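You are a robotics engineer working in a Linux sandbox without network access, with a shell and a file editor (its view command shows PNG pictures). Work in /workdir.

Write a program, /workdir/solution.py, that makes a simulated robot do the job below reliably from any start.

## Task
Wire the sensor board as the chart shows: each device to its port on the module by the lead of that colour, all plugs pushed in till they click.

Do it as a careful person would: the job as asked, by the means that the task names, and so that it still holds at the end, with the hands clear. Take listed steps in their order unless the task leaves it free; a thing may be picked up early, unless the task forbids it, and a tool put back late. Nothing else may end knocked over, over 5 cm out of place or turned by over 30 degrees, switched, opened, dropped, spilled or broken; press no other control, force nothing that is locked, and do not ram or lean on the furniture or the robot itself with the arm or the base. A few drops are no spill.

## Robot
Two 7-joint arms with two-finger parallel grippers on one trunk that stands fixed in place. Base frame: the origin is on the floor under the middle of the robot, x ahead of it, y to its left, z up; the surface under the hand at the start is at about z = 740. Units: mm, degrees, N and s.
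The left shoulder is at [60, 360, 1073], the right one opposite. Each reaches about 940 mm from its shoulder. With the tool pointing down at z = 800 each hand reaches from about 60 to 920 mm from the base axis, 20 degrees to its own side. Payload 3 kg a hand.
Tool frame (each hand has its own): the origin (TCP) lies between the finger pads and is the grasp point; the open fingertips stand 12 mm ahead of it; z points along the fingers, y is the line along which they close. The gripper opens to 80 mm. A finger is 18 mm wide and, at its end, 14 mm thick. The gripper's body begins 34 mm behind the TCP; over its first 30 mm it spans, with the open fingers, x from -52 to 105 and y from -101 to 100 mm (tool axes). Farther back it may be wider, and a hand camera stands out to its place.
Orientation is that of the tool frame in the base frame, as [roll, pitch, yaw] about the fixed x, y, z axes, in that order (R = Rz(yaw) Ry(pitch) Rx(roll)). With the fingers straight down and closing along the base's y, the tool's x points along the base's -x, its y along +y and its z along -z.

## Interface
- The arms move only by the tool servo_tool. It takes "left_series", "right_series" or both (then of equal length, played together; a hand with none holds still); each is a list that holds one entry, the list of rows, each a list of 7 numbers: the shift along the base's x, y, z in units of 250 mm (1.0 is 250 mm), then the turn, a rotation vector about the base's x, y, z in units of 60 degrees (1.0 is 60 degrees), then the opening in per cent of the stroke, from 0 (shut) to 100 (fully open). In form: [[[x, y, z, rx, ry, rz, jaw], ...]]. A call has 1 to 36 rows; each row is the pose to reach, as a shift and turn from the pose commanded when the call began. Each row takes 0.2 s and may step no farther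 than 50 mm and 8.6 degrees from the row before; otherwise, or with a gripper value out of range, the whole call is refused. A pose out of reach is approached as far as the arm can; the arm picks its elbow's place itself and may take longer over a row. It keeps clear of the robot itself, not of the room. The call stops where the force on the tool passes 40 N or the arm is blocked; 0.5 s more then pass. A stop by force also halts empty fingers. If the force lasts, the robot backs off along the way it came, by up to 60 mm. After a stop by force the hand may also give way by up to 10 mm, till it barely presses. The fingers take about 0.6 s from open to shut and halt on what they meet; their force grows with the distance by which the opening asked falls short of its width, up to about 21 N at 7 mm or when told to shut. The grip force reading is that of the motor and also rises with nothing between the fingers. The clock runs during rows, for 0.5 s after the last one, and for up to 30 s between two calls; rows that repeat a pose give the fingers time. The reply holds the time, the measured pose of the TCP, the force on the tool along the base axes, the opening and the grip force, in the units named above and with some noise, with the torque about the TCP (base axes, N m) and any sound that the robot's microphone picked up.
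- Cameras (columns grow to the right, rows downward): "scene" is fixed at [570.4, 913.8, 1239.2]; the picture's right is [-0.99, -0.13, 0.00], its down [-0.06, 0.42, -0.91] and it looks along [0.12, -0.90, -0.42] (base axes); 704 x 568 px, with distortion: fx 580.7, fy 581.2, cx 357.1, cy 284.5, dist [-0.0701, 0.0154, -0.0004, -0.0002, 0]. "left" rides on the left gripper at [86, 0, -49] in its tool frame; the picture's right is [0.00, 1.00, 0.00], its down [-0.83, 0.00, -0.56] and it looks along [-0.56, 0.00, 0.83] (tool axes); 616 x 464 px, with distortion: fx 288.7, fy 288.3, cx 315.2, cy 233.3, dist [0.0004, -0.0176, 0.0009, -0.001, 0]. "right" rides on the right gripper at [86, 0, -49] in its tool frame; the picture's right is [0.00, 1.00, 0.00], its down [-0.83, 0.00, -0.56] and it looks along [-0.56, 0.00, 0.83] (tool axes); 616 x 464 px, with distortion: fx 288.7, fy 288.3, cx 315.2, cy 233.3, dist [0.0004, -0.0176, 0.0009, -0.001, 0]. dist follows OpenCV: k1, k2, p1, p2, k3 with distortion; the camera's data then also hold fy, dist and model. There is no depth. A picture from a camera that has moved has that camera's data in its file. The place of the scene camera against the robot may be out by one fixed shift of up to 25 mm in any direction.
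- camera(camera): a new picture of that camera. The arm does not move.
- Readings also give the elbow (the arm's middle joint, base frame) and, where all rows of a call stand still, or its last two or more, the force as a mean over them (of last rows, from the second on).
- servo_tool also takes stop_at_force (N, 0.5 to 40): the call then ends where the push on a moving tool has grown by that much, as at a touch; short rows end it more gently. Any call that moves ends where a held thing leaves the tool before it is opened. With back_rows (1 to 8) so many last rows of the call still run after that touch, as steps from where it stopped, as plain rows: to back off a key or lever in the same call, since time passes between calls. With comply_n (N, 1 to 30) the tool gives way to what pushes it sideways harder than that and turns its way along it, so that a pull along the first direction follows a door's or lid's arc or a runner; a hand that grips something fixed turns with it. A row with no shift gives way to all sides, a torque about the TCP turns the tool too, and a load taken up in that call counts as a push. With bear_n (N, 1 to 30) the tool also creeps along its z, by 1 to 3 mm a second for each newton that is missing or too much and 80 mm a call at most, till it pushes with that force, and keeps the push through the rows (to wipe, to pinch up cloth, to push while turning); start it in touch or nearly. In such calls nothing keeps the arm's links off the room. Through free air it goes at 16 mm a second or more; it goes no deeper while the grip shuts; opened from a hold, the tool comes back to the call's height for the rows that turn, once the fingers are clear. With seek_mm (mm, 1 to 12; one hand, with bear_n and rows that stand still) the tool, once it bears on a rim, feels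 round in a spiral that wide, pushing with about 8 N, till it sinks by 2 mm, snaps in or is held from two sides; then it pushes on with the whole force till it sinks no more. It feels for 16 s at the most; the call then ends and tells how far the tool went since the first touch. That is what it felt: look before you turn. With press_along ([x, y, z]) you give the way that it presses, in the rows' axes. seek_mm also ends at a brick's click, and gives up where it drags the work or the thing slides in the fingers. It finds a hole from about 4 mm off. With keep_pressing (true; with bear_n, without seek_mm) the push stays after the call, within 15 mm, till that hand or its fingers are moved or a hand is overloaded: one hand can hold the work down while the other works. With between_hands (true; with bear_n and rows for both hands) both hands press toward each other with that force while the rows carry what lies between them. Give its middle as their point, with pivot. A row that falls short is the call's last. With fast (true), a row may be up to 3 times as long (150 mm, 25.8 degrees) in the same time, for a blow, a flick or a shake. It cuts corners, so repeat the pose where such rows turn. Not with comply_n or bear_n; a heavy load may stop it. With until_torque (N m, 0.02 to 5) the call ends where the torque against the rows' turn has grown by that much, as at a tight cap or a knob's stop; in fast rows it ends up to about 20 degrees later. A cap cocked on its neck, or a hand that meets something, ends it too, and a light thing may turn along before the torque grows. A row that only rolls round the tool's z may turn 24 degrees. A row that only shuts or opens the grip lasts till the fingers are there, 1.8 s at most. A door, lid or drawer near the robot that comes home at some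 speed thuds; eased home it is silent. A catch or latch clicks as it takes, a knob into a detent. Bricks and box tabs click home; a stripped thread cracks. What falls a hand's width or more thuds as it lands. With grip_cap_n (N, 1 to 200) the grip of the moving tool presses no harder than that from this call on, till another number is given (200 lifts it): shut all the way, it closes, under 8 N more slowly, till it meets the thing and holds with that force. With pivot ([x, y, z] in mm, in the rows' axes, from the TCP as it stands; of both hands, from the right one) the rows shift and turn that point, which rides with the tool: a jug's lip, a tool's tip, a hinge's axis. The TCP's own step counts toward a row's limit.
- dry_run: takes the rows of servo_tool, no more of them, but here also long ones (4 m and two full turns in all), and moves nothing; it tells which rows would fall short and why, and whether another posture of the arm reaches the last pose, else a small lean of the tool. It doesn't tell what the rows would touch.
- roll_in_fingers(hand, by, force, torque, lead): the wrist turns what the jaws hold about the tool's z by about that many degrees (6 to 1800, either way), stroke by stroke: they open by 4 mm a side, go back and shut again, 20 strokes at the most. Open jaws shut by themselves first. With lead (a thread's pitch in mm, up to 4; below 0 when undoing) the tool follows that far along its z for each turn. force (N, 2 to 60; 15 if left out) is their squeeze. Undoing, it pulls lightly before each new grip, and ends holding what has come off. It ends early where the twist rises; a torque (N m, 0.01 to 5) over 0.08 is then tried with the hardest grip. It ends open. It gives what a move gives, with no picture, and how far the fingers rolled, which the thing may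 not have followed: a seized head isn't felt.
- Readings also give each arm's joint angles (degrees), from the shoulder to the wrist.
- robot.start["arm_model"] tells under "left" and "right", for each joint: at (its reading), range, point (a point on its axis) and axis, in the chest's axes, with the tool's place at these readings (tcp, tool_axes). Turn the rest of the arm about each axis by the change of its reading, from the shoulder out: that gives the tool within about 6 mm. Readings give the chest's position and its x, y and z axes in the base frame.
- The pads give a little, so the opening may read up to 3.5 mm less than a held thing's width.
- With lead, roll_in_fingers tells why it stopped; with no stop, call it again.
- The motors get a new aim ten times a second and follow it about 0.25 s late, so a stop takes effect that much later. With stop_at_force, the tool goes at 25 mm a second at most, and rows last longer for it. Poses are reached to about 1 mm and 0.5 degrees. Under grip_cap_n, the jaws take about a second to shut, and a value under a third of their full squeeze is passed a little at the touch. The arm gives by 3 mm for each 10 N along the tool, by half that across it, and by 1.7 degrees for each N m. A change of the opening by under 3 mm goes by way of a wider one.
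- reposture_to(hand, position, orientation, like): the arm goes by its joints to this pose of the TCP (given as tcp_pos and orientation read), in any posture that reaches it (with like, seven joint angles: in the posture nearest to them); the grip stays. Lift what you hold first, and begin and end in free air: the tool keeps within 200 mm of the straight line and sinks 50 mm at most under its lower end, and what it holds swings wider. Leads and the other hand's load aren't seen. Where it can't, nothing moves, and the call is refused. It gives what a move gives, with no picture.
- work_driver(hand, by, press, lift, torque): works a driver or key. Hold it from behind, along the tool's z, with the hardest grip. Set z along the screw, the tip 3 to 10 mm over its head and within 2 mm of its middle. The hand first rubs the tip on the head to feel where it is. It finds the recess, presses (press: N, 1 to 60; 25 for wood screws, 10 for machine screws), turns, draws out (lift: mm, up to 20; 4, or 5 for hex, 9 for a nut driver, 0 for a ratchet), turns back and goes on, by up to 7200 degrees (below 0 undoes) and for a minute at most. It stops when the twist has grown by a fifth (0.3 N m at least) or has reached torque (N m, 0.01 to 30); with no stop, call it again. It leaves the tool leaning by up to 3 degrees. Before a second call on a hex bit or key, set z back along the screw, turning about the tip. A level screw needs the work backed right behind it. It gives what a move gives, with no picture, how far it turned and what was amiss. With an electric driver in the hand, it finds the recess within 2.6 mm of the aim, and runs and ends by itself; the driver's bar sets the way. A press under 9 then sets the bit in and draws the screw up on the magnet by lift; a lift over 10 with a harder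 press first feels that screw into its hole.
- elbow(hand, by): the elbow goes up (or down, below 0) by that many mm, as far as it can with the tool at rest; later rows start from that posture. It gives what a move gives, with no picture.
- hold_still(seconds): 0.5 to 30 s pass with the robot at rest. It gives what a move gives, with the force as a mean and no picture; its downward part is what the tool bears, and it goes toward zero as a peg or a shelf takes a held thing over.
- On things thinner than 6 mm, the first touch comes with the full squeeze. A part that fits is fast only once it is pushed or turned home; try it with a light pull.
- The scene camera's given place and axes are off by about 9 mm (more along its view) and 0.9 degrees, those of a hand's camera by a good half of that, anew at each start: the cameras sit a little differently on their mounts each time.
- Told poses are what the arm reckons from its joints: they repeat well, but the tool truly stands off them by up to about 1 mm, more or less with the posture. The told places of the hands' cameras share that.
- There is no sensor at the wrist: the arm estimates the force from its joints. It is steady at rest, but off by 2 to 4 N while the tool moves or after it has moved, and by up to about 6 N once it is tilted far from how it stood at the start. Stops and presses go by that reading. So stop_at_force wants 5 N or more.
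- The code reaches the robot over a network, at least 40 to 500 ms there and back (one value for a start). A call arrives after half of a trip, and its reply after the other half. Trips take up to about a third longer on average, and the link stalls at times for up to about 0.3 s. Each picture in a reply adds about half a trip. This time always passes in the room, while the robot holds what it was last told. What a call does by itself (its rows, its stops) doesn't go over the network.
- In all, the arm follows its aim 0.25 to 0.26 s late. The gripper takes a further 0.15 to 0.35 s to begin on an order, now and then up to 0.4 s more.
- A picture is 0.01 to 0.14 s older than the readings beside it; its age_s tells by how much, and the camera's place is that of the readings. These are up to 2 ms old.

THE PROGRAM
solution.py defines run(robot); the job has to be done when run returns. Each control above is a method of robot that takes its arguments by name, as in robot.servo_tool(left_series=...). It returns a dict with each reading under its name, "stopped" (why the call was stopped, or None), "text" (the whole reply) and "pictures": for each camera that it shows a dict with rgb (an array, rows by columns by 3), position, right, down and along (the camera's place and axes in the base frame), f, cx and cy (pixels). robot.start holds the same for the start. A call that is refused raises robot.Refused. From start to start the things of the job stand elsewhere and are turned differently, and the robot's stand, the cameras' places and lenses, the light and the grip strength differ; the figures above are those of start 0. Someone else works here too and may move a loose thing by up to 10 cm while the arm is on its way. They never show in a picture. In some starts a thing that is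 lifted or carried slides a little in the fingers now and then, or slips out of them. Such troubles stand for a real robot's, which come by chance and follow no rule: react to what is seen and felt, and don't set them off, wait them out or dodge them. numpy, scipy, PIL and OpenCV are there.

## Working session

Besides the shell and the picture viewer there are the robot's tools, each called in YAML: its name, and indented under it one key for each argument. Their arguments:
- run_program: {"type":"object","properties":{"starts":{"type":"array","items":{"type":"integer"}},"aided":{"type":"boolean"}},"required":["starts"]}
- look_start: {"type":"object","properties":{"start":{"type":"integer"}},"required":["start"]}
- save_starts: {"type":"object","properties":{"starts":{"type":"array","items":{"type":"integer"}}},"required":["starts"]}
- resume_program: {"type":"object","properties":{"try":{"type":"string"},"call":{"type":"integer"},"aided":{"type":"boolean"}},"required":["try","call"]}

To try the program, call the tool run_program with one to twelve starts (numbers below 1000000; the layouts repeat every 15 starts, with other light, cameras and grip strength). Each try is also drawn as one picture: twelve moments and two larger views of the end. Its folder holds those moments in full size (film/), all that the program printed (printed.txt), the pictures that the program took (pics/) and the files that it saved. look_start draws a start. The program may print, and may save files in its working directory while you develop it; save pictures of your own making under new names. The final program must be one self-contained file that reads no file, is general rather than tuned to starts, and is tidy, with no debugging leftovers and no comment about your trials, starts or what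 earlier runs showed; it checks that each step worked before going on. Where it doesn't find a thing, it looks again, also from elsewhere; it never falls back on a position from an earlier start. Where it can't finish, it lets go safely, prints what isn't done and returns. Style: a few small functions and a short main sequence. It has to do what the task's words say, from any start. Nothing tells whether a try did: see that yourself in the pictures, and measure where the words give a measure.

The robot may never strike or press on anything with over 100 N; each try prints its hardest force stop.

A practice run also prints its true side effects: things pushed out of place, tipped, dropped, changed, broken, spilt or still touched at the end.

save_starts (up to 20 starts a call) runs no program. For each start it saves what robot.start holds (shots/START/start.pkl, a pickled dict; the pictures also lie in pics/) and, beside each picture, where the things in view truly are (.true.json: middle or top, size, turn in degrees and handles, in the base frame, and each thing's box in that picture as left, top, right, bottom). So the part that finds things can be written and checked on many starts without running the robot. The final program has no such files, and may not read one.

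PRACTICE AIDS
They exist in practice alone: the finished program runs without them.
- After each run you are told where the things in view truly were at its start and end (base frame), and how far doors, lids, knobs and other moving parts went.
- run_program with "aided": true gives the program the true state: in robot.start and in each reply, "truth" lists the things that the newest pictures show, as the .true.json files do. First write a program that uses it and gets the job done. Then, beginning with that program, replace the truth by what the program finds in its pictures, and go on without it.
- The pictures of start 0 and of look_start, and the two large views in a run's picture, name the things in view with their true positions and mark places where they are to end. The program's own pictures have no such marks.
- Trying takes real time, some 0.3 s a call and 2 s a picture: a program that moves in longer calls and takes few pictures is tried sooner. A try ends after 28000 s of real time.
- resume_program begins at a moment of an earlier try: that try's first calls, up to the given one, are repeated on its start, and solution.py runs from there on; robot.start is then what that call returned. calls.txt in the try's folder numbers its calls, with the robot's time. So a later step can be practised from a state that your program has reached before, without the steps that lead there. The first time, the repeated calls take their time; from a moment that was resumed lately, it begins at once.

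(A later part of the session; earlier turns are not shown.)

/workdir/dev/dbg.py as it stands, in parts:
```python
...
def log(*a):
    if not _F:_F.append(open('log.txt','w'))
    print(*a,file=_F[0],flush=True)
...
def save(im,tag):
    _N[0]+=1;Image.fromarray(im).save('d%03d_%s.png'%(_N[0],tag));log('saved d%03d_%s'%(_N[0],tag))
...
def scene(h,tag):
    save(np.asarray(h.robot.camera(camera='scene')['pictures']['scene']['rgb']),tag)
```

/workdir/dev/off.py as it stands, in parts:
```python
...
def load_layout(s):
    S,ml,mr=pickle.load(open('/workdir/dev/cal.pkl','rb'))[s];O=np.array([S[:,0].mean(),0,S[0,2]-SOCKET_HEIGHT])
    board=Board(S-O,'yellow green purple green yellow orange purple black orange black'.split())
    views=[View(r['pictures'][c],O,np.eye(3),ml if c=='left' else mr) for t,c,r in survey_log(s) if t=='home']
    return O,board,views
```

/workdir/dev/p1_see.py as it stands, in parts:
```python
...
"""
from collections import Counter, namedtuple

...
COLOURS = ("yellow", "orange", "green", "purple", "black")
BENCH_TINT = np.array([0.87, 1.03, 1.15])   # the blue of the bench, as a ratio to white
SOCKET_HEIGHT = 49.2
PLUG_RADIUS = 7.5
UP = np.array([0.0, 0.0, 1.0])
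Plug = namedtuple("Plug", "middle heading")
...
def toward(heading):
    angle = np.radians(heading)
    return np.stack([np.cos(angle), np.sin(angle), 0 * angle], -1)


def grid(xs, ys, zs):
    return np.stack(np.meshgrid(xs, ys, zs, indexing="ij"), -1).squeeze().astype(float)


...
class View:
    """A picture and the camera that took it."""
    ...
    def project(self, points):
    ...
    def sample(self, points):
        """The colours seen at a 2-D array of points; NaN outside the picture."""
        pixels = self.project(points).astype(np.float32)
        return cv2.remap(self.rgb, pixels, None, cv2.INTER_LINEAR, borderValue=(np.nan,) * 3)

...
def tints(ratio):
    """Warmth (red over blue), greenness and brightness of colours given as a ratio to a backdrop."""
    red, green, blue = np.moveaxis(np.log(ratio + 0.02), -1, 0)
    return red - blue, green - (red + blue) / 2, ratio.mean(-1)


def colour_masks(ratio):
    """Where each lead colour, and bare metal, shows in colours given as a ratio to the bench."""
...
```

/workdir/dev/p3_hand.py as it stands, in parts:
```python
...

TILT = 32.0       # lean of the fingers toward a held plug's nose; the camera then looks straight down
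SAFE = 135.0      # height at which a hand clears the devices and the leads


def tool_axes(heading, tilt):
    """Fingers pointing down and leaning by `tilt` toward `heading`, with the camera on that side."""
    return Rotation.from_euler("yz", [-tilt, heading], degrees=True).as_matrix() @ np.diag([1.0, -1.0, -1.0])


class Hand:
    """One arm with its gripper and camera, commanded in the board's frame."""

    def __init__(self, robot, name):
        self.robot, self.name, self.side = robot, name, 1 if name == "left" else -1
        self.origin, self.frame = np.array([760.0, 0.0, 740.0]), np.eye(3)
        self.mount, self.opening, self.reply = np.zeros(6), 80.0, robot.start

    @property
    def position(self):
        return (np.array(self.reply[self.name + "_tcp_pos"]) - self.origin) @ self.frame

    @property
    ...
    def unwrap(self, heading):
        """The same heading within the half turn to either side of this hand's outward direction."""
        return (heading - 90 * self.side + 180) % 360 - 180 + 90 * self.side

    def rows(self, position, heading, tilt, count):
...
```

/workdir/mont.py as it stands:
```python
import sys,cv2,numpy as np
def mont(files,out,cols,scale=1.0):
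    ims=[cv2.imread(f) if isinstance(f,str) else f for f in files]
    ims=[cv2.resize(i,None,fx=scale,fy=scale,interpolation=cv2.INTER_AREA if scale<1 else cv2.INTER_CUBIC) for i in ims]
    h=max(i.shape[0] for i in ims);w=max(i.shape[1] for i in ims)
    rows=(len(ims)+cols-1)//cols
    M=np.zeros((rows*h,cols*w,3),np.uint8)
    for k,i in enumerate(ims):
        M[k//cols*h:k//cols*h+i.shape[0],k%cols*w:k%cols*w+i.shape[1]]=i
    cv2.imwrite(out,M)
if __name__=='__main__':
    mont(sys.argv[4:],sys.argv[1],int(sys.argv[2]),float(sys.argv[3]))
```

View /workdir/v/a.png

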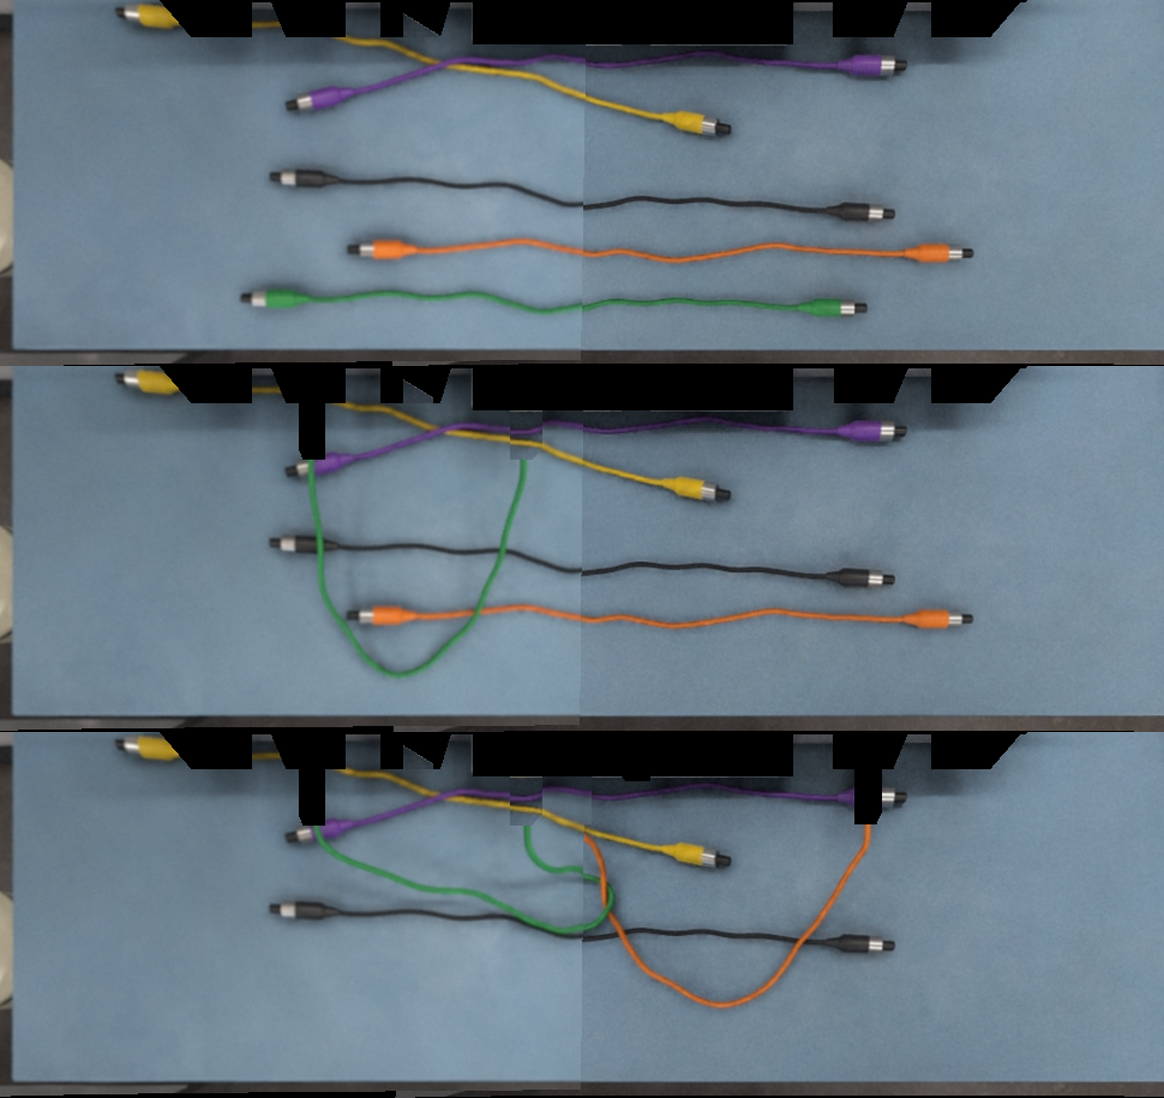

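View /workdir/v/b.png

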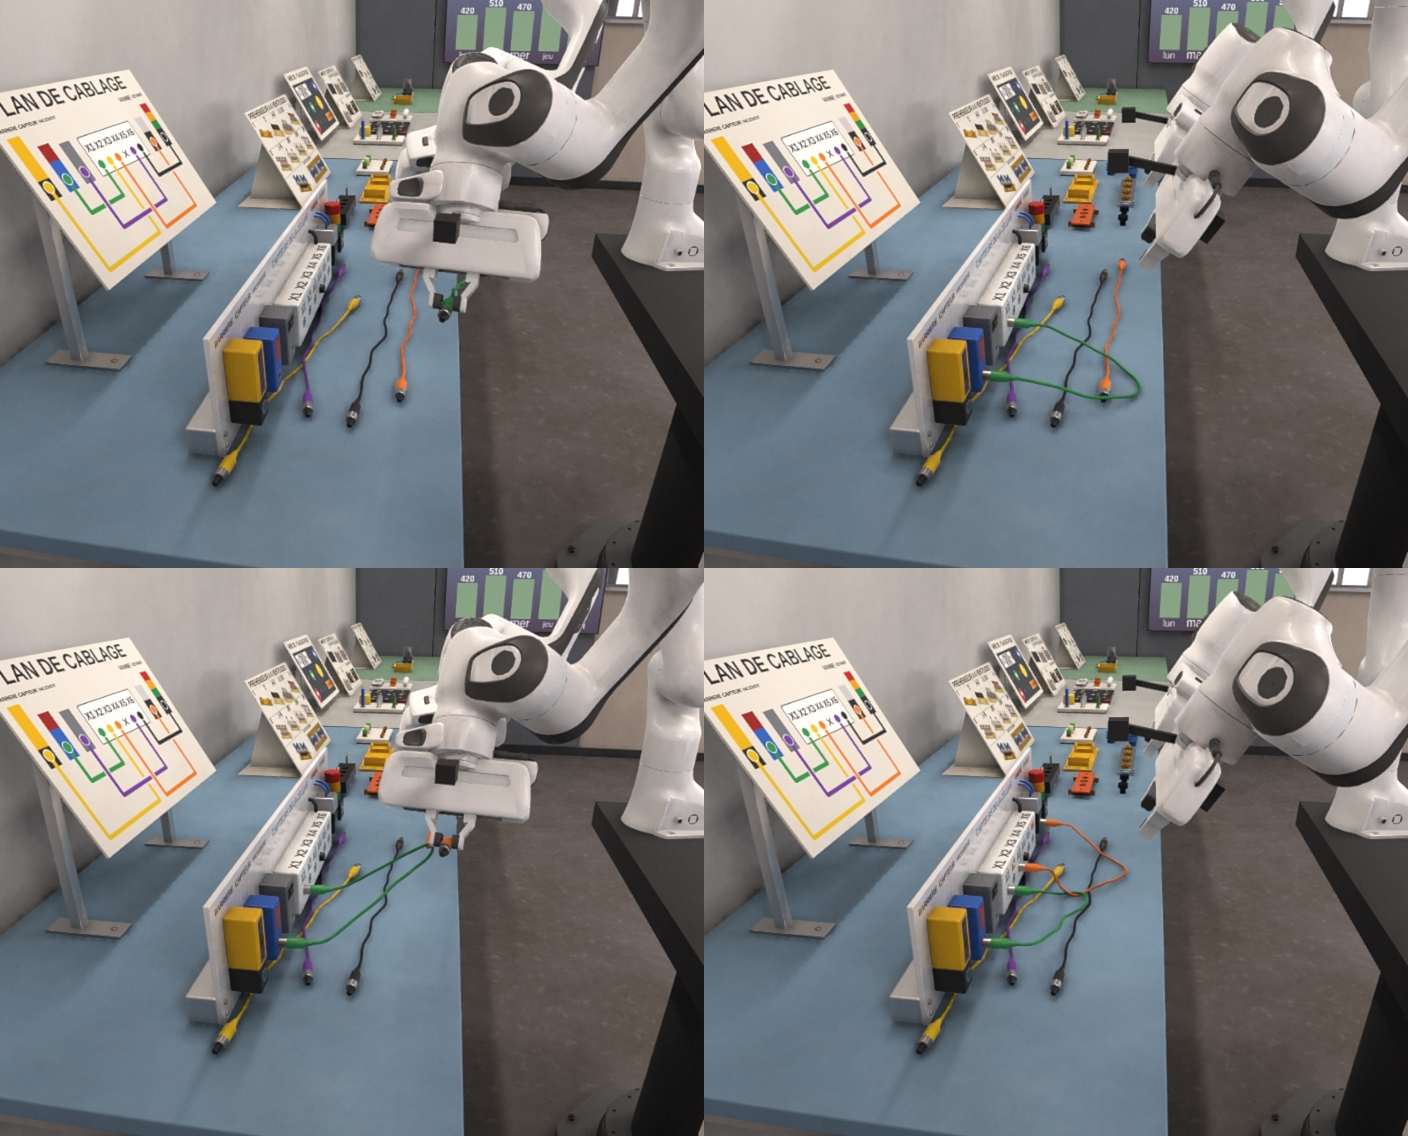

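```bash
cd /workdir; cat dev/t12.py; grep -n "dry_run" dev/*.py | head -5; grep -h -i -A6 "dry" runs/00[2-6]*/printed.txt | head -20 | cut -c1-300; ls runs/010_start0/pics | head -8; ls runs/010_start0/pics | wc -l; cat runs/010_start0/pics/$(ls runs/010_start0/pics | grep json | tail -1); cat dev/kin.py
```

```text
for f in('p1_see','p2_map','off'):exec(open(f'dev/{f}.py').read())
from PIL import Image
ims=[]
for s in range(15):
    O,board,views=load_layout(s);t0=time.time()
    plan=Plan(views,board,(-244,-400),(45,550));t1=time.time()
    T=json.load(open(f'shots/{s}/pics/000_scene.true.json'))['things'];al=[];o=[]
    for c in COLOURS:
        ps=plan.plugs(c);al+=ps
        tr=[np.array(t['centre'])-O for t in T if t['name']==c+' plug']
        e=[min(np.linalg.norm((p.middle-t)[:2]) for t in tr) for p in ps]
        o.append(c[0]+str([float(x) for x in plan.scores[:4]]).replace(' ','')+'e%.1f'%max(e+[0]))
    print(s,len(al),*o,'%.1f %.1f'%(t1-t0,time.time()-t1));ims.append(draw(plan,al))
ims=[ims[i] for i in (0,2,5,6,7,11,13,14)]
Image.fromarray(np.vstack([np.hstack(ims[i:i+2]) for i in range(0,8,2)])).save('v/a.png')
000_left.json
000_left.png
000_right.json
000_right.png
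000_scene.json
000_scene.png
002_right.json
002_right.png
60
{"position": [570.4, 913.8, 1239.2], "right": [-0.9911, -0.1332, 0.0], "down": [-0.0563, 0.4191, -0.9062], "along": [0.1207, -0.8981, -0.4228], "f": 580.7, "cx": 357.1, "cy": 284.5, "fy": 581.2, "dist": [-0.0701, 0.0154, -0.0004, -0.0002, 0], "model": "radial", "age_s": 0.084}import numpy as np,pickle
from scipy.spatial.transform import Rotation as Ro
from scipy.optimize import least_squares
np.set_printoptions(precision=0,suppress=True,linewidth=200)
st=pickle.load(open('/workdir/shots/0/start.pkl','rb'))
def rot(yaw=0,tilt=0,roll=0):
    return (Ro.from_euler('z',yaw,degrees=True)*Ro.from_euler('x',roll,degrees=True)*Ro.from_euler('y',-tilt,degrees=True)).as_matrix()@np.diag([-1.,1,-1])
class Kin:
    def __init__(s,h):
        m=st['arm_model'][h];s.at=np.array(m['at']);s.pt=np.array(m['point'])+[0,0,1073];s.ax=np.array(m['axis']);s.ax/=np.linalg.norm(s.ax,axis=1)[:,None]
        s.tcp=np.array(m['tcp'])+[0,0,1073];s.R0=np.array(m['tool_axes']).T;s.lim=np.array(m['range'])
    def fk(s,q):
        Rs=Ro.from_rotvec(s.ax*np.radians(q-s.at)[:,None]).as_matrix()
        R=np.eye(3);t=np.zeros(3);P=[];A=[]
        for i in range(7):
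            P.append(R@s.pt[i]+t);A.append(R@s.ax[i])
            t=t+R@(s.pt[i]-Rs[i]@s.pt[i]);R=R@Rs[i]
        p=R@s.tcp+t;P=np.array(P);A=np.array(A)
        return p,R@s.R0,P,np.r_[np.cross(A,p-P).T,A.T*300]
    def ik(s,p,R,q,it=60,clip=True):
        q=np.array(q,float)
        for _ in range(it):
            pp,RR,P,J=s.fk(q);e=np.r_[p-pp,Ro.from_matrix(R@RR.T).as_rotvec()*300]
            if np.linalg.norm(e)<.05:break
            d=np.degrees(J.T@np.linalg.solve(J@J.T+100*np.eye(6),e));q+=d*min(1,15/abs(d).max())
            if clip:q=np.clip(q,s.lim[:,0],s.lim[:,1])
        return q,np.linalg.norm(e)
    def manifold(s,p,R,q0):
        q0,e=s.ik(p,R,q0,200);out=[q0]
        for sg in (1,-1):
            q=q0;n0=None
            for k in range(60):
                n=np.linalg.svd(s.fk(q)[3])[2][-1]
                n=n*(sg*np.sign(n[0]) if n0 is None else np.sign(n@n0));n0=n
                q,e=s.ik(p,R,q+8*n,clip=False)
                if (q<s.lim[:,0]).any() or (q>s.lim[:,1]).any():break
                out=out+[q] if sg>0 else [q]+out
        return out
if __name__=='__main__':
    K=Kin('left')
    print(K.fk(np.array([-143.9, -59.6, 129.5, 95.0, -90.8, -32.8, 118.7]))[:2])
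    for p,R in [([560,331,756],rot(90,30)),([725,301,799],rot(0,30)),([725,64,799],rot(0,30)),([560,331,756],rot(90,18))]:
        print(p)
        for q in K.manifold(np.array(p),R,[8,30,-4,120,0,10,0])[::3]:
            f=K.fk(q);print('  ',q,f[2][3],'smin %.0f'%np.linalg.svd(f[3])[1][-1])
```

```bash
cd /workdir; cp -r dev dev_old; cat > dev/p2_map.py <<'EOF'


# ---------------------------------------------------------------- the board and the leads on the bench

def box_distance(boxes, points):
    """Distance of each point from the nearest box."""
    return np.min([np.linalg.norm(points - np.clip(points, low, high), axis=-1) for low, high in boxes], 0)


def box_hides(boxes, eye, points):
    """Which points the boxes screen from the eye."""
    rays = points - eye + 1e-9
    hidden = np.zeros(points.shape[:-1], bool)
    for low, high in boxes:
        a, b = (low - eye) / rays, (high - eye) / rays
        hidden |= np.maximum(np.minimum(a, b).max(-1), 0) < np.minimum(np.maximum(a, b).min(-1), 1)
    return hidden


class Board:
    """The sockets, which of them are filled, the room that the board takes up and the bench's edges."""

    def __init__(self, sockets, colours):
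        self.sockets, self.colours, self.filled = sockets, colours, set()
        ys = sockets[:, 1]
        ports = [y for y in ys if np.sort(abs(ys - y))[1] < 50]
        self.solids = [((43, ys[-1] - 65, 0), (100, ys[0] + 35, 173)),              # plate
                       ((0, ports[-1] - 31, 21), (45, ports[0] + 30, 96))]          # module
        self.solids += [((-1, y - 23, 32), (45, y + 23, 141)) for y in ys if y not in ports]
        self.solids += [((-16, (a + b) / 2 - 9, 41), (0, (a + b) / 2 + 9, 59))      # capped ports
                        for a, b in zip(ports, ports[1:]) if a - b > 63]
        self.low, self.high = np.array([-300, ys[-1] - 180]), np.array([45, ys[0] + 230])

    def boxes(self):
        return self.solids + [((-46, y - 8, 41), (0, y + 8, 58)) for y in self.sockets[list(self.filled), 1]]

    def pair(self, colour):
        """The left and the right socket of a colour."""
        return [k for k, wanted in enumerate(self.colours) if wanted == colour]

    def find_edges(self, views):
        """Narrow the working area to the bench's front and left edge."""
        plan = Plan(views, self.solids, self.low, self.high, 0.0)
        self.low[0] = plan.points[np.argmax(plan.bare.mean(1) > 0.5), 0, 0]
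        self.high[1] = plan.points[0, np.flatnonzero(plan.bare.mean(0) > 0.5)[-1], 1]


def bench_ratio(view, points):
    """Colours at the points as a ratio to the bench's."""
    pixels = view.rgb[::4, ::4].reshape(-1, 3)
    warm, green, _ = tints(pixels / 255)
    bluish = pixels[(warm > -0.5) & (warm < -0.08) & (abs(green) < 0.15)]
    return view.sample(points) / (np.median(bluish, 0) if len(bluish) > 500 else 130 * BENCH_TINT)


class Plan:
    """A top view, one cell to the mm and sorted into colours, of what lies at a height over the bench."""

    def __init__(self, views, screens, low, high, height=PLUG_RADIUS):
        self.points = grid(np.arange(low[0], high[0]), np.arange(low[1], high[1]), [0])
        self.points[..., 2] = height(self.points[..., 0]) if callable(height) else height
        ratio = np.full(self.points.shape, np.nan)
        nearest = np.full(self.points.shape[:2], np.inf)
        for view in views:
            colours = bench_ratio(view, self.points)
            fingers = view.project(self.points)[..., 1] > view.centre[1] + 110
            hidden = np.isnan(colours[..., 0]) | fingers | box_hides(screens, view.position, self.points)
            distance = np.linalg.norm(self.points - view.position, axis=-1)
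            better = (distance < nearest) & ~hidden
            ratio[better], nearest[better] = colours[better], distance[better]
        self.seen, self.ratio = np.isfinite(nearest), ratio  # DEBUG
        warm, green, bright = tints(ratio)
        masks = colour_masks(ratio)
        coloured = ndimage.binary_dilation(np.any([masks[c] for c in COLOURS if c != "black"], 0), iterations=2)
        smooth = ndimage.gaussian_filter(np.nan_to_num(bright), 0.8)
        masks["black"] |= (smooth < 0.72 * ndimage.grey_closing(smooth, 9)) & (warm > 0) & ~coloured
        self.masks = {name: ndimage.binary_opening(mask, np.ones((2, 2))) for name, mask in masks.items()}
        self.bare = (abs(warm) < 0.14) & (abs(green) < 0.14) & ~self.masks["black"]

    def cells(self, points):
        cells = np.round(points[..., :2] - self.points[0, 0, :2]).astype(int)
        return tuple(np.clip(cells[..., k], 0, self.bare.shape[k] - 1) for k in (0, 1))

    def plug_score(self, colour, middles, headings):
        """How well a plug (coloured body, metal collar, black nose) fits at each middle and heading."""
        own, metal, black = (self.masks[name] for name in (colour, "metal", "black"))
        parts = ((own, 1.0, np.arange(-15, 5, 2), (-5.5, -2, 2, 5.5)), (own, 0.3, (-26, -23, -20), (-2, 2)),
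                 (own, -0.5, np.arange(-25, 5, 4), (-10, 10)), (metal, 0.6, (7.5, 10, 12.5, 15), (-3, -1, 1, 3)),
                 (self.bare, -0.4, (8, 11, 14), (-4, 0, 4)), (black, 0.5, (18.5, 21, 24, 27), (-2, 0, 2)),
                 (black, -0.3, (21, 24, 27), (-7, 7)), (black, -0.2, (31, 33), (-2, 0, 2)))
        along, across = toward(headings), toward(headings + 90)
        score = 0
        for layer, weight, us, vs in parts:
            u, v = (a.reshape(-1, 1, 1, 1) for a in np.meshgrid(us, vs))
            score = score + weight * layer[self.cells(middles[:, None] + u * along + v * across)].mean(0)
        return score

    def plugs(self, colour):
        """The plugs of one colour that lie in view, best fit first."""
        thick = ndimage.distance_transform_edt(self.masks[colour])
        found = []
        while thick.max() >= 4 and len(found) < 10:
            middle, heading = self.points.reshape(-1, 3)[thick.argmax()], 0
            thick[np.linalg.norm(self.points - middle, axis=-1) < 16] = 0
            for reach, step, turns, spread in ((14, 2, np.arange(0, 360, 10), 0), (3, 0.5, np.arange(-8, 9), 0.03)):
                steps = np.arange(-reach, reach + 0.1, step)
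                middles, headings = middle + grid(steps, steps, [0]).reshape(-1, 3), heading + turns
                score = self.plug_score(colour, middles, headings)
                best = np.argwhere(score >= score.max() - spread)[:None if spread else 1]
                middle, heading = middles[best[:, 0]].mean(0), headings[best[:, 1]].mean()
            found.append((score.max(), Plug(middle, wrap(heading))))
        plugs = []
        for score, plug in sorted(found, key=lambda pair: -pair[0]):
            if score > 1.55 and all(np.linalg.norm(plug.middle - other.middle) > 14 for other in plugs):
                plugs.append(plug)
        self.scores = sorted(round(s, 2) for s, _ in found)[::-1]  # DEBUG
        return plugs

    def trace(self, colour, start, finish=None):
        """Points 2 mm apart along a lead, from one point on it to another or to as far as it shows."""
        depth = ndimage.distance_transform_edt(self.masks[colour])[::2, ::2]
        cost = np.where(depth > 0, 0.3 / np.maximum(depth, 1) ** 2, np.where(self.bare[::2, ::2], 8.0, 2.0)).ravel()
        points, index = self.points[::2, ::2].reshape(-1, 3), np.arange(depth.size).reshape(depth.shape)
        pairs = ((index[1:], index[:-1]), (index[:, 1:], index[:, :-1]),
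                 (index[1:, 1:], index[:-1, :-1]), (index[1:, :-1], index[:-1, 1:]))
        a, b = (np.concatenate([pair[k].ravel() for pair in pairs]) for k in (0, 1))
        weights = (cost[a] + cost[b]) * np.linalg.norm(points[a] - points[b], axis=1) / 4
        away = np.linalg.norm(points - start, axis=1)
        total, before = dijkstra(sparse.csr_matrix((weights, (a, b)), (depth.size,) * 2), False, away.argmin(), True)
        cells = [np.argmax(away - 1.5 * total) if finish is None else np.linalg.norm(points - finish, axis=1).argmin()]
        while before[cells[-1]] >= 0:
            cells.append(before[cells[-1]])
        line = ndimage.gaussian_filter1d(points[cells[::-1]], 3, axis=0, mode="nearest")
        line = np.vstack([start, line, points[cells[0]]])
        run = np.r_[0, np.cumsum(np.linalg.norm(np.diff(line[:, :2], axis=0), axis=1))]
        return np.stack([np.interp(np.arange(0, run[-1] + 2.1, 2), run, line[:, k]) for k in range(3)], -1)
EOF
python3 - <<'EOF'
import re
p='/workdir/dev/p1_see.py';s=open(p).read()
s=s.replace('''def grid(xs, ys, zs):''','''def wrap(angle):
    return (angle + 180) % 360 - 180


def grid(xs, ys, zs):''')
open(p,'w').write(s)
EOF
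cat > dev/t13.py <<'EOF'
for f in('p1_see','p2_map','off'):exec(open(f'dev/{f}.py').read())
from PIL import Image
O,board,views=load_layout(0)
Image.fromarray(np.hstack([v.rgb for v in views]).astype(np.uint8)).save('v/a.png')
print([(v.position,v.centre) for v in views])
EOF
python3 dev/t13.py; R=runs/010_start0/pics; ls $R | grep png | tr '\n' ' '
```

```text
[(array([-134.4,  -98.5,  289.1]), array([315.2, 233.3])), (array([-130.6,  255.4,  293.7]), array([315.2, 233.3]))]
000_left.png 000_right.png 000_scene.png 002_right.png 004_right.png 007_right.png 009_right.png 012_right.png 016_right.png 020_left.png 022_left.png 024_left.png 027_left.png 029_left.png 033_left.png 036_left.png 040_left.png 041_right.png 045_left.png 053_right.png 061_scene.png 091_left.png 093_right.png 094_scene.png 097_left.png 105_right.png 112_scene.png 140_left.png 141_right.png 142_scene.png 
```

```bash
cd /workdir; R=runs/010_start0/pics; python3 mont.py v/a.png 2 1 $R/140_left.png $R/141_right.png
```

```text
(no output)
```

View /workdir/v/a.png

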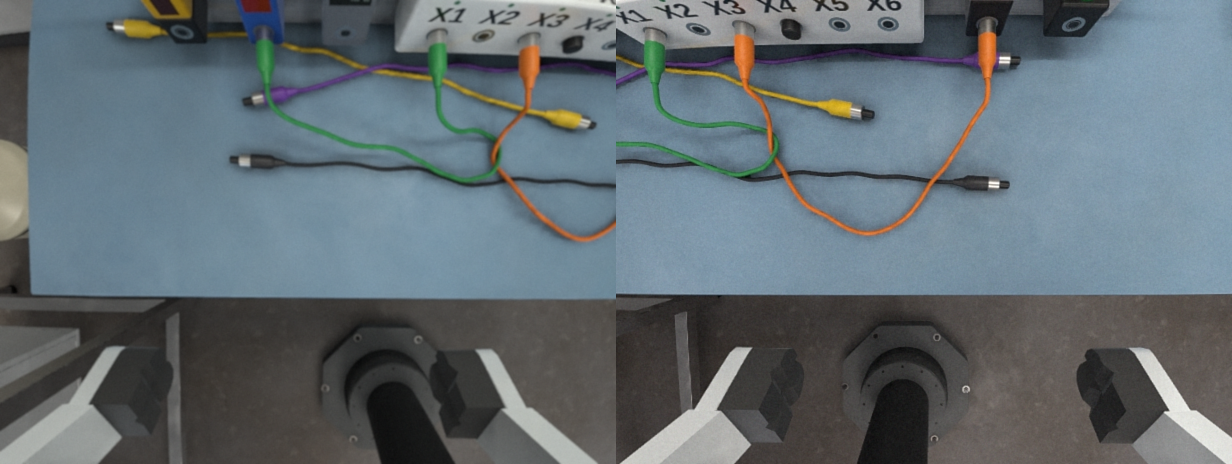

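```bash
cd /workdir; sed -i 's/view.centre\[1\] + 110/view.centre[1] + 104/' dev/p2_map.py
python3 - <<'EOF'
p='/workdir/dev/p3_hand.py';s=open(p).read()
a=s.index('TILT = 32.0');b=s.index('class Hand:')
s=s[:a]+'''TILT = 32.0       # lean of the fingers toward a held plug's nose; the camera then looks straight down
SAFE = 135.0      # height at which a hand clears the devices and the leads
REACH = 775.0     # from shoulder to wrist
HAND = np.vstack([block.reshape(-1, 3) for block in (      # points on a hand, in its tool frame
    grid([-26, 0, 26], np.linspace(-100, 100, 21), [-34]), grid([-32, 32], np.linspace(-100, 100, 11), [-55, -95]),
    grid([-52], [-20, 0, 20], [-46]), grid([-9, 9], [-14, 0, 14], [12, 2, -8, -18]),
    grid([75, 98], [-14, 14], [-42, -57, -80]))])


def tool_axes(heading, tilt):
    """Fingers pointing down and leaning by `tilt` toward `heading`, with the camera on that side."""
    angles = np.stack(np.broadcast_arrays(-tilt, heading), -1)
    return Rotation.from_euler("yz", angles, degrees=True).as_matrix() @ np.diag([1.0, -1.0, -1.0])


def touch_height(tilt):
    """Height of the tool's origin when the fingertips touch the bench."""
    return 12 * np.cos(np.radians(tilt)) + 9 * np.sin(np.radians(abs(tilt)))


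'''+s[b:]
s=s.replace('''        return (heading - 90 * self.side + 180) % 360 - 180 + 90 * self.side
''','''        return wrap(heading - 90 * self.side) + 90 * self.side

    def reaches(self, positions, headings, tilt):
        shoulder = (np.array([60, 360 * self.side, 1073]) - self.origin) @ self.frame
        wrists = positions - 211 * tool_axes(headings, tilt)[..., 2]
        return (np.linalg.norm(wrists - shoulder, axis=-1) < REACH) & (abs(wrap(headings - 85 * self.side)) < 112)
''')
open(p,'w').write(s)
EOF
cat > dev/p4_plan.py <<'EOF'


# ---------------------------------------------------------------- choosing the next step

SPAN = 465.0      # between the middles of a straight lead's plugs
SEATED = -17.0    # x of the middle of a plug that has clicked in
JAWS = 22.0       # opening with which the fingers come down on a plug or a cable

End = namedtuple("End", "colour hand socket plug path")     # plug is None if unseen; path starts at this end
Rake = namedtuple("Rake", "hand colour point tilt goal_x")
Drag = namedtuple("Drag", "hand colour point heading on_plug shift turn")


def loop_height(x):
    """About how high a lead stands over the bench once it is plugged in."""
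    return np.interp(x, [-220, -60], [15, SOCKET_HEIGHT])


def outward(path):
    """Heading of a path, at each of its points, toward its start."""
    ahead = ndimage.gaussian_filter1d(path, 4, axis=0, order=1, mode="nearest")
    return np.degrees(np.arctan2(-ahead[:, 1], -ahead[:, 0]))


def spread(points, headings, along, across):
    """A patch of points laid out along and across the heading at each point."""
    u, v = (a.reshape(-1, 1) for a in np.meshgrid(along, across))
    return points[:, None] + u * toward(headings)[:, None] + v * toward(headings + 90)[:, None]


class Scene:
    """The leads as they lie at one moment, and what the hands can do with them."""

    def __init__(self, hands, board, views):
        self.hands, self.board = hands, board
        self.plan = Plan(views, board.boxes(), board.low + [2, 0], board.high - [0, 2])
        raised = Plan(views, board.solids, board.low + [2, 0], board.high - [0, 2], loop_height)
        self.loops, self.leads, self.outlines = [], {}, {}
        for colour in COLOURS:
            tails = [board.sockets[k] + [-46, 0, 0] for k in board.pair(colour) if k in board.filled]
            if len(tails) == 2:
                self.loops.append(raised.trace(colour, *tails))
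            else:
                self.leads[colour] = self.loose_ends(colour, tails)
                self.outlines[colour] = self.outline(self.leads[colour])

    def loose_ends(self, colour, tails):
        """The ends of a lead that are still to be plugged in, each with the hand and socket on its side."""
        plugs = self.plan.plugs(colour)[:2 - len(tails)]
        known = tails + [plug.middle for plug in plugs]
        if not known:
            blobs, count = ndimage.label(self.plan.masks[colour])
            if not count:
                return []
            cells = self.plan.points[blobs == np.bincount(blobs.ravel())[1:].argmax() + 1]
            known = [self.plan.trace(colour, cells[len(cells) // 2])[-1]]
        path = self.plan.trace(colour, *known)
        plugs += [None, None]
        if tails:
            return [End(colour, hand, k, plugs[0], path[::-1])
                    for hand, k in zip(self.hands, self.board.pair(colour)) if k not in self.board.filled]
        ends = sorted(zip(plugs, (path, path[::-1])), key=lambda end: -end[1][0, 1])
        return [End(colour, hand, k, *end) for hand, k, end in zip(self.hands, self.board.pair(colour), ends)]

    @staticmethod
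    def outline(ends):
        """Points that cover a loose lead, for a cable's radius around each."""
        bodies = [spread(end.plug.middle[None], np.array([end.plug.heading]), np.arange(-24, 27, 3), (-5, 0, 5))[0]
                  for end in ends if end.plug]
        return np.vstack([np.empty((0, 3))] + [end.path for end in ends[:1]] + bodies)

    def covered(self, colour):
        """How many points of a lead have another loose lead on top."""
        cells = self.plan.cells(self.leads[colour][0].path)
        own = ndimage.binary_dilation(self.plan.masks[colour])
        others = [(self.plan.masks[other] & ~own)[cells] & (self.distance(self.leads[colour][0].path, [outline]) < 5)
                  for other, outline in self.outlines.items() if other != colour]
        return np.any(others, 0).sum()

    @staticmethod
    def distance(points, lines):
        """Distance over the bench from each point to the nearest of the lines."""
        return cKDTree(np.vstack([np.full((1, 3), 1e4), *lines])[:, :2]).query(points[..., :2])[0]

    def room(self, colour, patches):
        """Free space between each patch and the nearest other lead."""
        loose = [outline for other, outline in self.outlines.items() if other != colour]
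        return np.minimum(self.distance(patches, loose) - 2.5, self.distance(patches, self.loops) - 5).min(-1)

    def inside(self, points):
        """For each wired loop, which points it encloses."""
        enclosed = np.zeros((len(self.loops), len(points)), bool)
        for row, loop in zip(enclosed, self.loops):
            ring = np.vstack([loop[0] + [100, 0, 0], loop, loop[-1] + [100, 0, 0]])[:, :2].astype(np.float32)
            row[:] = [cv2.pointPolygonTest(ring, (x, y), False) > 0 for x, y, _ in points]
        return enclosed

    def slack(self, points):
        """For each wired loop, whether a finger could push it out to each point without straining it."""
        return np.array([np.linalg.norm(points[..., None, :2] - loop[[0, -1], :2], axis=-1).sum(-1) < SPAN - 85
                         for loop in self.loops], bool).reshape(len(self.loops), *points.shape[:-1])

    def clear(self, hand, points, headings, tilt):
        """Whether the hand can stand with its fingertips on the bench at these points."""
        positions = points * [1, 1, 0] + touch_height(tilt) * UP
        fine = hand.reaches(positions, headings, tilt) & (points[:, :2] > self.board.low + [14, 20]).all(1)
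        fine &= points[:, 1] < self.board.high[1] - 20
        near = fine & (points[:, 0] > -175)
        if near.any():
            body = positions[near, None] + HAND @ tool_axes(headings[near], tilt).transpose(0, 2, 1)
            fine[near] = box_distance(self.board.boxes(), body).min(-1) > 2.5
        return fine

    def jaw_room(self, colour, points, headings):
        return self.room(colour, spread(points, headings, np.arange(-10, 11, 5), np.linspace(-1, 1, 13) * (JAWS / 2 + 14)))

    def pick_margin(self, end, middles, headings):
        """Room to spare, negative if there is none, for taking a plug that lay so and drawing its lead out."""
        points = middles - 7 * toward(headings)
        fine = self.clear(end.hand, points - 2 * toward(headings), headings, TILT) & ~self.inside(points).any(0)
        return np.where(fine, self.jaw_room(end.colour, points, headings), -1)

    def ready(self, end):
        return bool(end.plug) and self.pick_margin(end, end.plug.middle[None], np.array([end.plug.heading]))[0] > 0

    def places(self, end):
        """Good places for the plug of an end, and what it costs to bring it to each."""
        low, high = self.board.low, self.board.high
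        spots = grid(low[0] + np.arange(30, 130, 10), np.arange(low[1] + 30, high[1] - 35, 10), [PLUG_RADIUS]).reshape(-1, 3)
        headings = np.full(len(spots), 90.0 * end.hand.side)
        margin = np.minimum(self.pick_margin(end, spots, headings), self.pick_margin(end, spots + [12, 0, 0], headings) + 12)
        cost = np.linalg.norm(spots - end.path[0], axis=1) + 80 + 6 * np.maximum(14 - margin, 0)
        spots, cost = spots[margin > 0], cost[margin > 0]
        return (np.vstack([spots, end.plug.middle]), np.r_[cost, 0]) if self.ready(end) else (spots, cost)

    def goals(self, ends):
        """For each end, the places it could go to and the cost for the whole lead."""
        places = [self.places(end) for end in ends]
        if len(ends) == 1:
            (spots, cost), tail = places[0], ends[0].path[-1]
            beside = (spots[:, 1] - tail[1]) * ends[0].hand.side
            return [(spots, cost + 4 * abs(np.linalg.norm(spots - tail, axis=1) - (SPAN - 90)) + 1e4 * (beside < 0))]
        (left, left_cost), (right, right_cost) = places
        apart = np.linalg.norm(left[:, None] - right, axis=-1)
        wrong = 6 * np.maximum(apart - SPAN, 0) + 2 * np.maximum(SPAN - 15 - apart, 0) + 1e4 * (left[:, None, 1] < right[:, 1])
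        cost = left_cost[:, None] + right_cost + wrong
        return [(left, cost.min(1, initial=1e5)), (right, cost.min(0, initial=1e5))]

    def worn(self, points):
        """A cost for working again at a spot that has been tried before."""
        return sum(60 * (np.linalg.norm(points - spot, axis=-1) < 15) for spot in self.board.tried)

    def drag(self, end, spots, spot_cost):
        """The cheapest way, with its cost, to take an end by its plug or cable and lay it at one of the spots."""
        hidden = 0 if end.plug else max(SPAN - 2 * len(end.path) - 29 * (end.path[-1, 2] > 20), 0)
        steps = np.arange(22 if end.plug else 6, min(len(end.path) - 10, 110), 3)
        points, headings, runs = end.path[steps], outward(end.path)[steps], hidden + 2.0 * steps
        if end.plug:
            points = np.vstack([end.plug.middle - 5 * toward(end.plug.heading), points])
            headings, runs = np.r_[end.plug.heading, headings], np.r_[5, runs]
        free = np.flatnonzero((self.jaw_room(end.colour, points, headings) > 0) & (spot_cost < 1e4).any())
        order = np.argsort(np.where(spot_cost > 0, spot_cost, 1e5))[:60]
        best = np.inf, None
        for k, hand, flip in product(free, self.hands, (0, 180)):
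            heading = hand.unwrap(headings[k] + flip)
            stiff = end.plug and runs[k] < 130
            turn = wrap(90 * end.hand.side - (end.plug.heading if stiff else headings[k]))
            offset = Rotation.from_euler("z", turn, degrees=True).apply(points[k] - end.plug.middle) if stiff \
                else -runs[k] * toward(90 * end.hand.side)
            ends_at = spots[order] + offset
            cost = spot_cost[order] + runs[k] + self.worn(points[k]) + 30 * (hand is not end.hand) + flip / 9
            if cost.min() > best[0] or abs(heading + turn - 85 * hand.side) > 112 \
                    or not self.clear(hand, points[[k]], np.array([heading]), 0)[0]:
                continue
            fine = self.clear(hand, ends_at, np.full(len(order), heading + turn), 0)
            fine &= self.slack(ends_at)[self.inside(points[[k]])[:, 0]].all(0)
            cost = np.where(fine & (np.linalg.norm(ends_at - points[k], axis=1) > 8), cost, np.inf)
            if cost.min() < best[0]:
                shift = (ends_at[cost.argmin()] - points[k]) * [1, 1, 0]
                best = cost.min(), Drag(hand, end.colour, points[k], heading, runs[k] == 5, shift, turn)
        return best

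    def rake(self, end, goal_x):
        """The cheapest way, with its cost, to draw an end toward the robot with a fingertip set behind it."""
        own, best = self.outlines[end.colour], (np.inf, None)
        others = [outline for colour, outline in self.outlines.items() if colour != end.colour]
        for k in range(0, min(len(end.path), 130), 3):
            point = end.path[k]
            beside = own[(abs(own[:, 1] - point[1]) < 15) & (abs(own[:, 0] - point[0]) < 30)]
            stroke = (end.path[:k + 1, 0].max() + end.path[0, 0]) / 2 - goal_x
            stroke = max(stroke * 300 / (300 + 2 * k), point[0] - goal_x if k > 40 else 0)
            track = point + np.arange(0, stroke, 4)[:, None] * [-1, 0, 0]
            for loop, slack in zip(self.loops, self.slack(track)):
                touched = np.cumsum(self.distance(track, [loop]) < 20) > 0
                track = track[:np.argmax(np.r_[(touched & ~slack)[:len(track)], True])]
            if len(track) < 5:
                continue
            swept = sum((self.distance(track, [outline]) < 14).any() for outline in others)
            for hand, tilt, behind in product(self.hands, (TILT, 45), (11, 5)):
                tip = np.array([beside[:, 0].max() + behind + 9 * (k < 20), point[1], 0])
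                cost = abs(2 * k - 55) + 2 * (stroke - 4 * len(track)) + 80 * swept + self.worn(point) \
                    + 30 * (hand is not end.hand) + 2 * (tilt - TILT) + 8 * (11 - behind)
                if cost < best[0]:
                    cost += 25 * max(4 - self.room(end.colour, spread(tip[None], np.zeros(1), (0, 3), np.arange(-14, 15, 4)))[0], 0)
                if cost < best[0] and self.clear(hand, tip[None], np.zeros(1), tilt)[0]:
                    best = cost, Rake(hand, end.colour, tip, tilt, track[-1, 0] + tip[0] - point[0] - behind + 6)
        return best
EOF
sed -i 's/^from collections import Counter, namedtuple/from collections import Counter, namedtuple\nfrom itertools import product/; s/^from scipy.spatial.transform import Rotation/from scipy.spatial import cKDTree\nfrom scipy.spatial.transform import Rotation/' dev/p1_see.py
sed -i 's/self.sockets, self.colours, self.filled = sockets, colours, set()/self.sockets, self.colours, self.filled, self.tried = sockets, colours, set(), []/' dev/p2_map.py
cat > dev/vis.py <<'EOF'


# ---- development only
import pickle, time, io
from PIL import Image
np.set_printoptions(precision=1,suppress=True,linewidth=220)
PAL={'yellow':(255,230,0),'orange':(255,120,0),'green':(0,190,0),'purple':(170,0,220),'black':(0,0,0),'metal':(255,255,255)}
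def photo(plan):
    return np.nan_to_num(plan.ratio*130*BENCH_TINT).clip(0,255).astype(np.uint8)[::-1,::-1]
def paint(scene,step=None,text=''):
    plan=scene.plan;im=np.nan_to_num(plan.ratio*130*BENCH_TINT).clip(0,255).astype(np.uint8)
    px=lambda p:(int(round(p[1]-plan.points[0,0,1])),int(round(p[0]-plan.points[0,0,0])))
    for l in scene.loops:
        for p in l[::4]:cv2.circle(im,px(p),1,(255,255,255),-1)
    for c,ends in scene.leads.items():
        for e in ends:
            for p in e.path[::5]:cv2.circle(im,px(p),0,(255,255,255),-1)
            if e.plug:cv2.arrowedLine(im,px(e.plug.middle-28*toward(e.plug.heading)),px(e.plug.middle+34*toward(e.plug.heading)),(0,255,0) if scene.ready(e) else (255,0,0),1,tipLength=.15)
            else:cv2.circle(im,px(e.path[0]),6,(255,0,0),1)
    for s in (step if isinstance(step,list) else [step]):
        if isinstance(s,Rake):cv2.line(im,px(s.point+[0,-14,0]),px(s.point+[0,14,0]),(0,255,255),2);cv2.arrowedLine(im,px(s.point),px([s.goal_x,s.point[1]]),(0,255,255),1)
        if isinstance(s,Drag):
            for p,h in ((s.point,s.heading),(s.point+s.shift,s.heading+s.turn)):cv2.line(im,px(p-25*toward(h+90)),px(p+25*toward(h+90)),(255,0,255),2)
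            cv2.arrowedLine(im,px(s.point),px(s.point+s.shift),(255,0,255),1)
    im=np.ascontiguousarray(im[::-1,::-1]);cv2.putText(im,text,(4,im.shape[0]-6),0,.5,(255,255,255),1)
    return im
EOF
cat > dev/off.py <<'EOF'
import pickle,glob,json,time,types
for f in('p1_see','p2_map','p3_hand','p4_plan','vis'):exec(compile(open(f'/workdir/dev/{f}.py').read(),f,'exec'))
def survey_log(s):
    return pickle.load(open(glob.glob(f'/workdir/runs/00[78]_start{s}/log.pkl')[0],'rb'))
def fake_hands(O):
    hs=[Hand(types.SimpleNamespace(start={}),n) for n in('left','right')]
    for h in hs:h.origin=O
    return hs
def load_layout(s):
    S,ml,mr=pickle.load(open('/workdir/dev/cal.pkl','rb'))[s];O=np.array([S[:,0].mean(),0,S[0,2]-SOCKET_HEIGHT])
    board=Board(S-O,'yellow green purple green yellow orange purple black orange black'.split())
    views=[View(r['pictures'][c],O,np.eye(3),ml if c=='left' else mr) for t,c,r in survey_log(s) if t=='home']
    return fake_hands(O),board,views
def sheet(ims,out,cols=2,scale=1.0):
    h=max(i.shape[0] for i in ims);w=max(i.shape[1] for i in ims);rows=-(-len(ims)//cols)
    M=np.zeros((rows*(h+3),cols*(w+3),3),np.uint8)
    for k,i in enumerate(ims):M[k//cols*(h+3):k//cols*(h+3)+i.shape[0],k%cols*(w+3):k%cols*(w+3)+i.shape[1]]=i
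    Image.fromarray(cv2.resize(M,None,fx=scale,fy=scale,interpolation=cv2.INTER_AREA)).save(out)
EOF
cat > dev/t13.py <<'EOF'
exec(open('dev/off.py').read())
ims=[]
for s in range(15):
    hands,board,views=load_layout(s);board.find_edges(views);t0=time.time()
    sc=Scene(hands,board,views);t1=time.time()
    steps=[];miss=[]
    for c,ends in sc.leads.items():
        for e in ends:
            if e.path[:50,0].max()>-65:
                cost,r=sc.rake(e,-85);steps.append(r)
                if r is None:miss.append(c[0]+e.hand.name[0])
    print(s,board.low[0],round(board.high[1]),' '.join('%s%d/%d'%(c[0],2*len(e[0].path),sc.covered(c)) for c,e in sc.leads.items()),miss,'%.1f %.1f'%(t1-t0,time.time()-t1))
    ims.append(paint(sc,steps,str(s))[:,60:-90])
sheet(ims[:8],'v/a.png',2,.9);sheet(ims[8:],'v/b.png',2,.9)
EOF
python3 dev/t13.py
```

```text
0 -249.0 567 y476/5 o476/0 g474/0 p472/0 b474/0 ['yl', 'pl', 'pr'] 2.5 0.5
1 -249.0 568 y474/0 o474/3 g476/2 p474/0 b476/0 [] 2.4 0.4
2 -249.0 567 y476/0 o476/0 g474/0 p474/0 b474/0 ['bl', 'br'] 2.5 0.5
3 -249.0 569 y474/0 o474/4 g474/0 p474/2 b474/12 ['yl'] 2.6 0.3
4 -249.0 567 y474/0 o478/0 g474/0 p474/0 b476/0 ['yl', 'yr'] 2.6 0.4
5 -248.0 565 y472/0 o474/0 g474/0 p472/0 b474/0 ['pl', 'pr'] 2.4 0.4
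6 -248.0 568 y474/15 o474/0 g476/3 p476/0 b476/23 ['pl', 'pr'] 2.3 0.7
7 -249.0 567 y476/0 o476/0 g476/0 p474/0 b476/0 ['bl', 'br'] 2.5 0.4
8 -249.0 567 y474/0 o476/0 g474/0 p474/0 b480/14 ['yl', 'yr'] 2.6 0.5
9 -248.0 569 y476/0 o476/0 g476/0 p474/4 b474/0 ['yl', 'yr'] 2.4 0.3
10 -249.0 567 y476/0 o478/0 g476/0 p474/0 b478/0 ['bl', 'br'] 2.4 0.5
11 -247.0 566 y476/4 o476/0 g476/0 p478/0 b476/11 [] 2.4 0.5
12 -249.0 568 y476/0 o474/0 g474/0 p474/0 b474/0 [] 2.5 0.2
13 -248.0 567 y474/7 o476/0 g474/4 p472/0 b476/0 ['bl', 'br'] 2.5 0.8
14 -249.0 566 y474/1 o476/0 g474/0 p472/1 b474/0 [] 2.5 0.3
```

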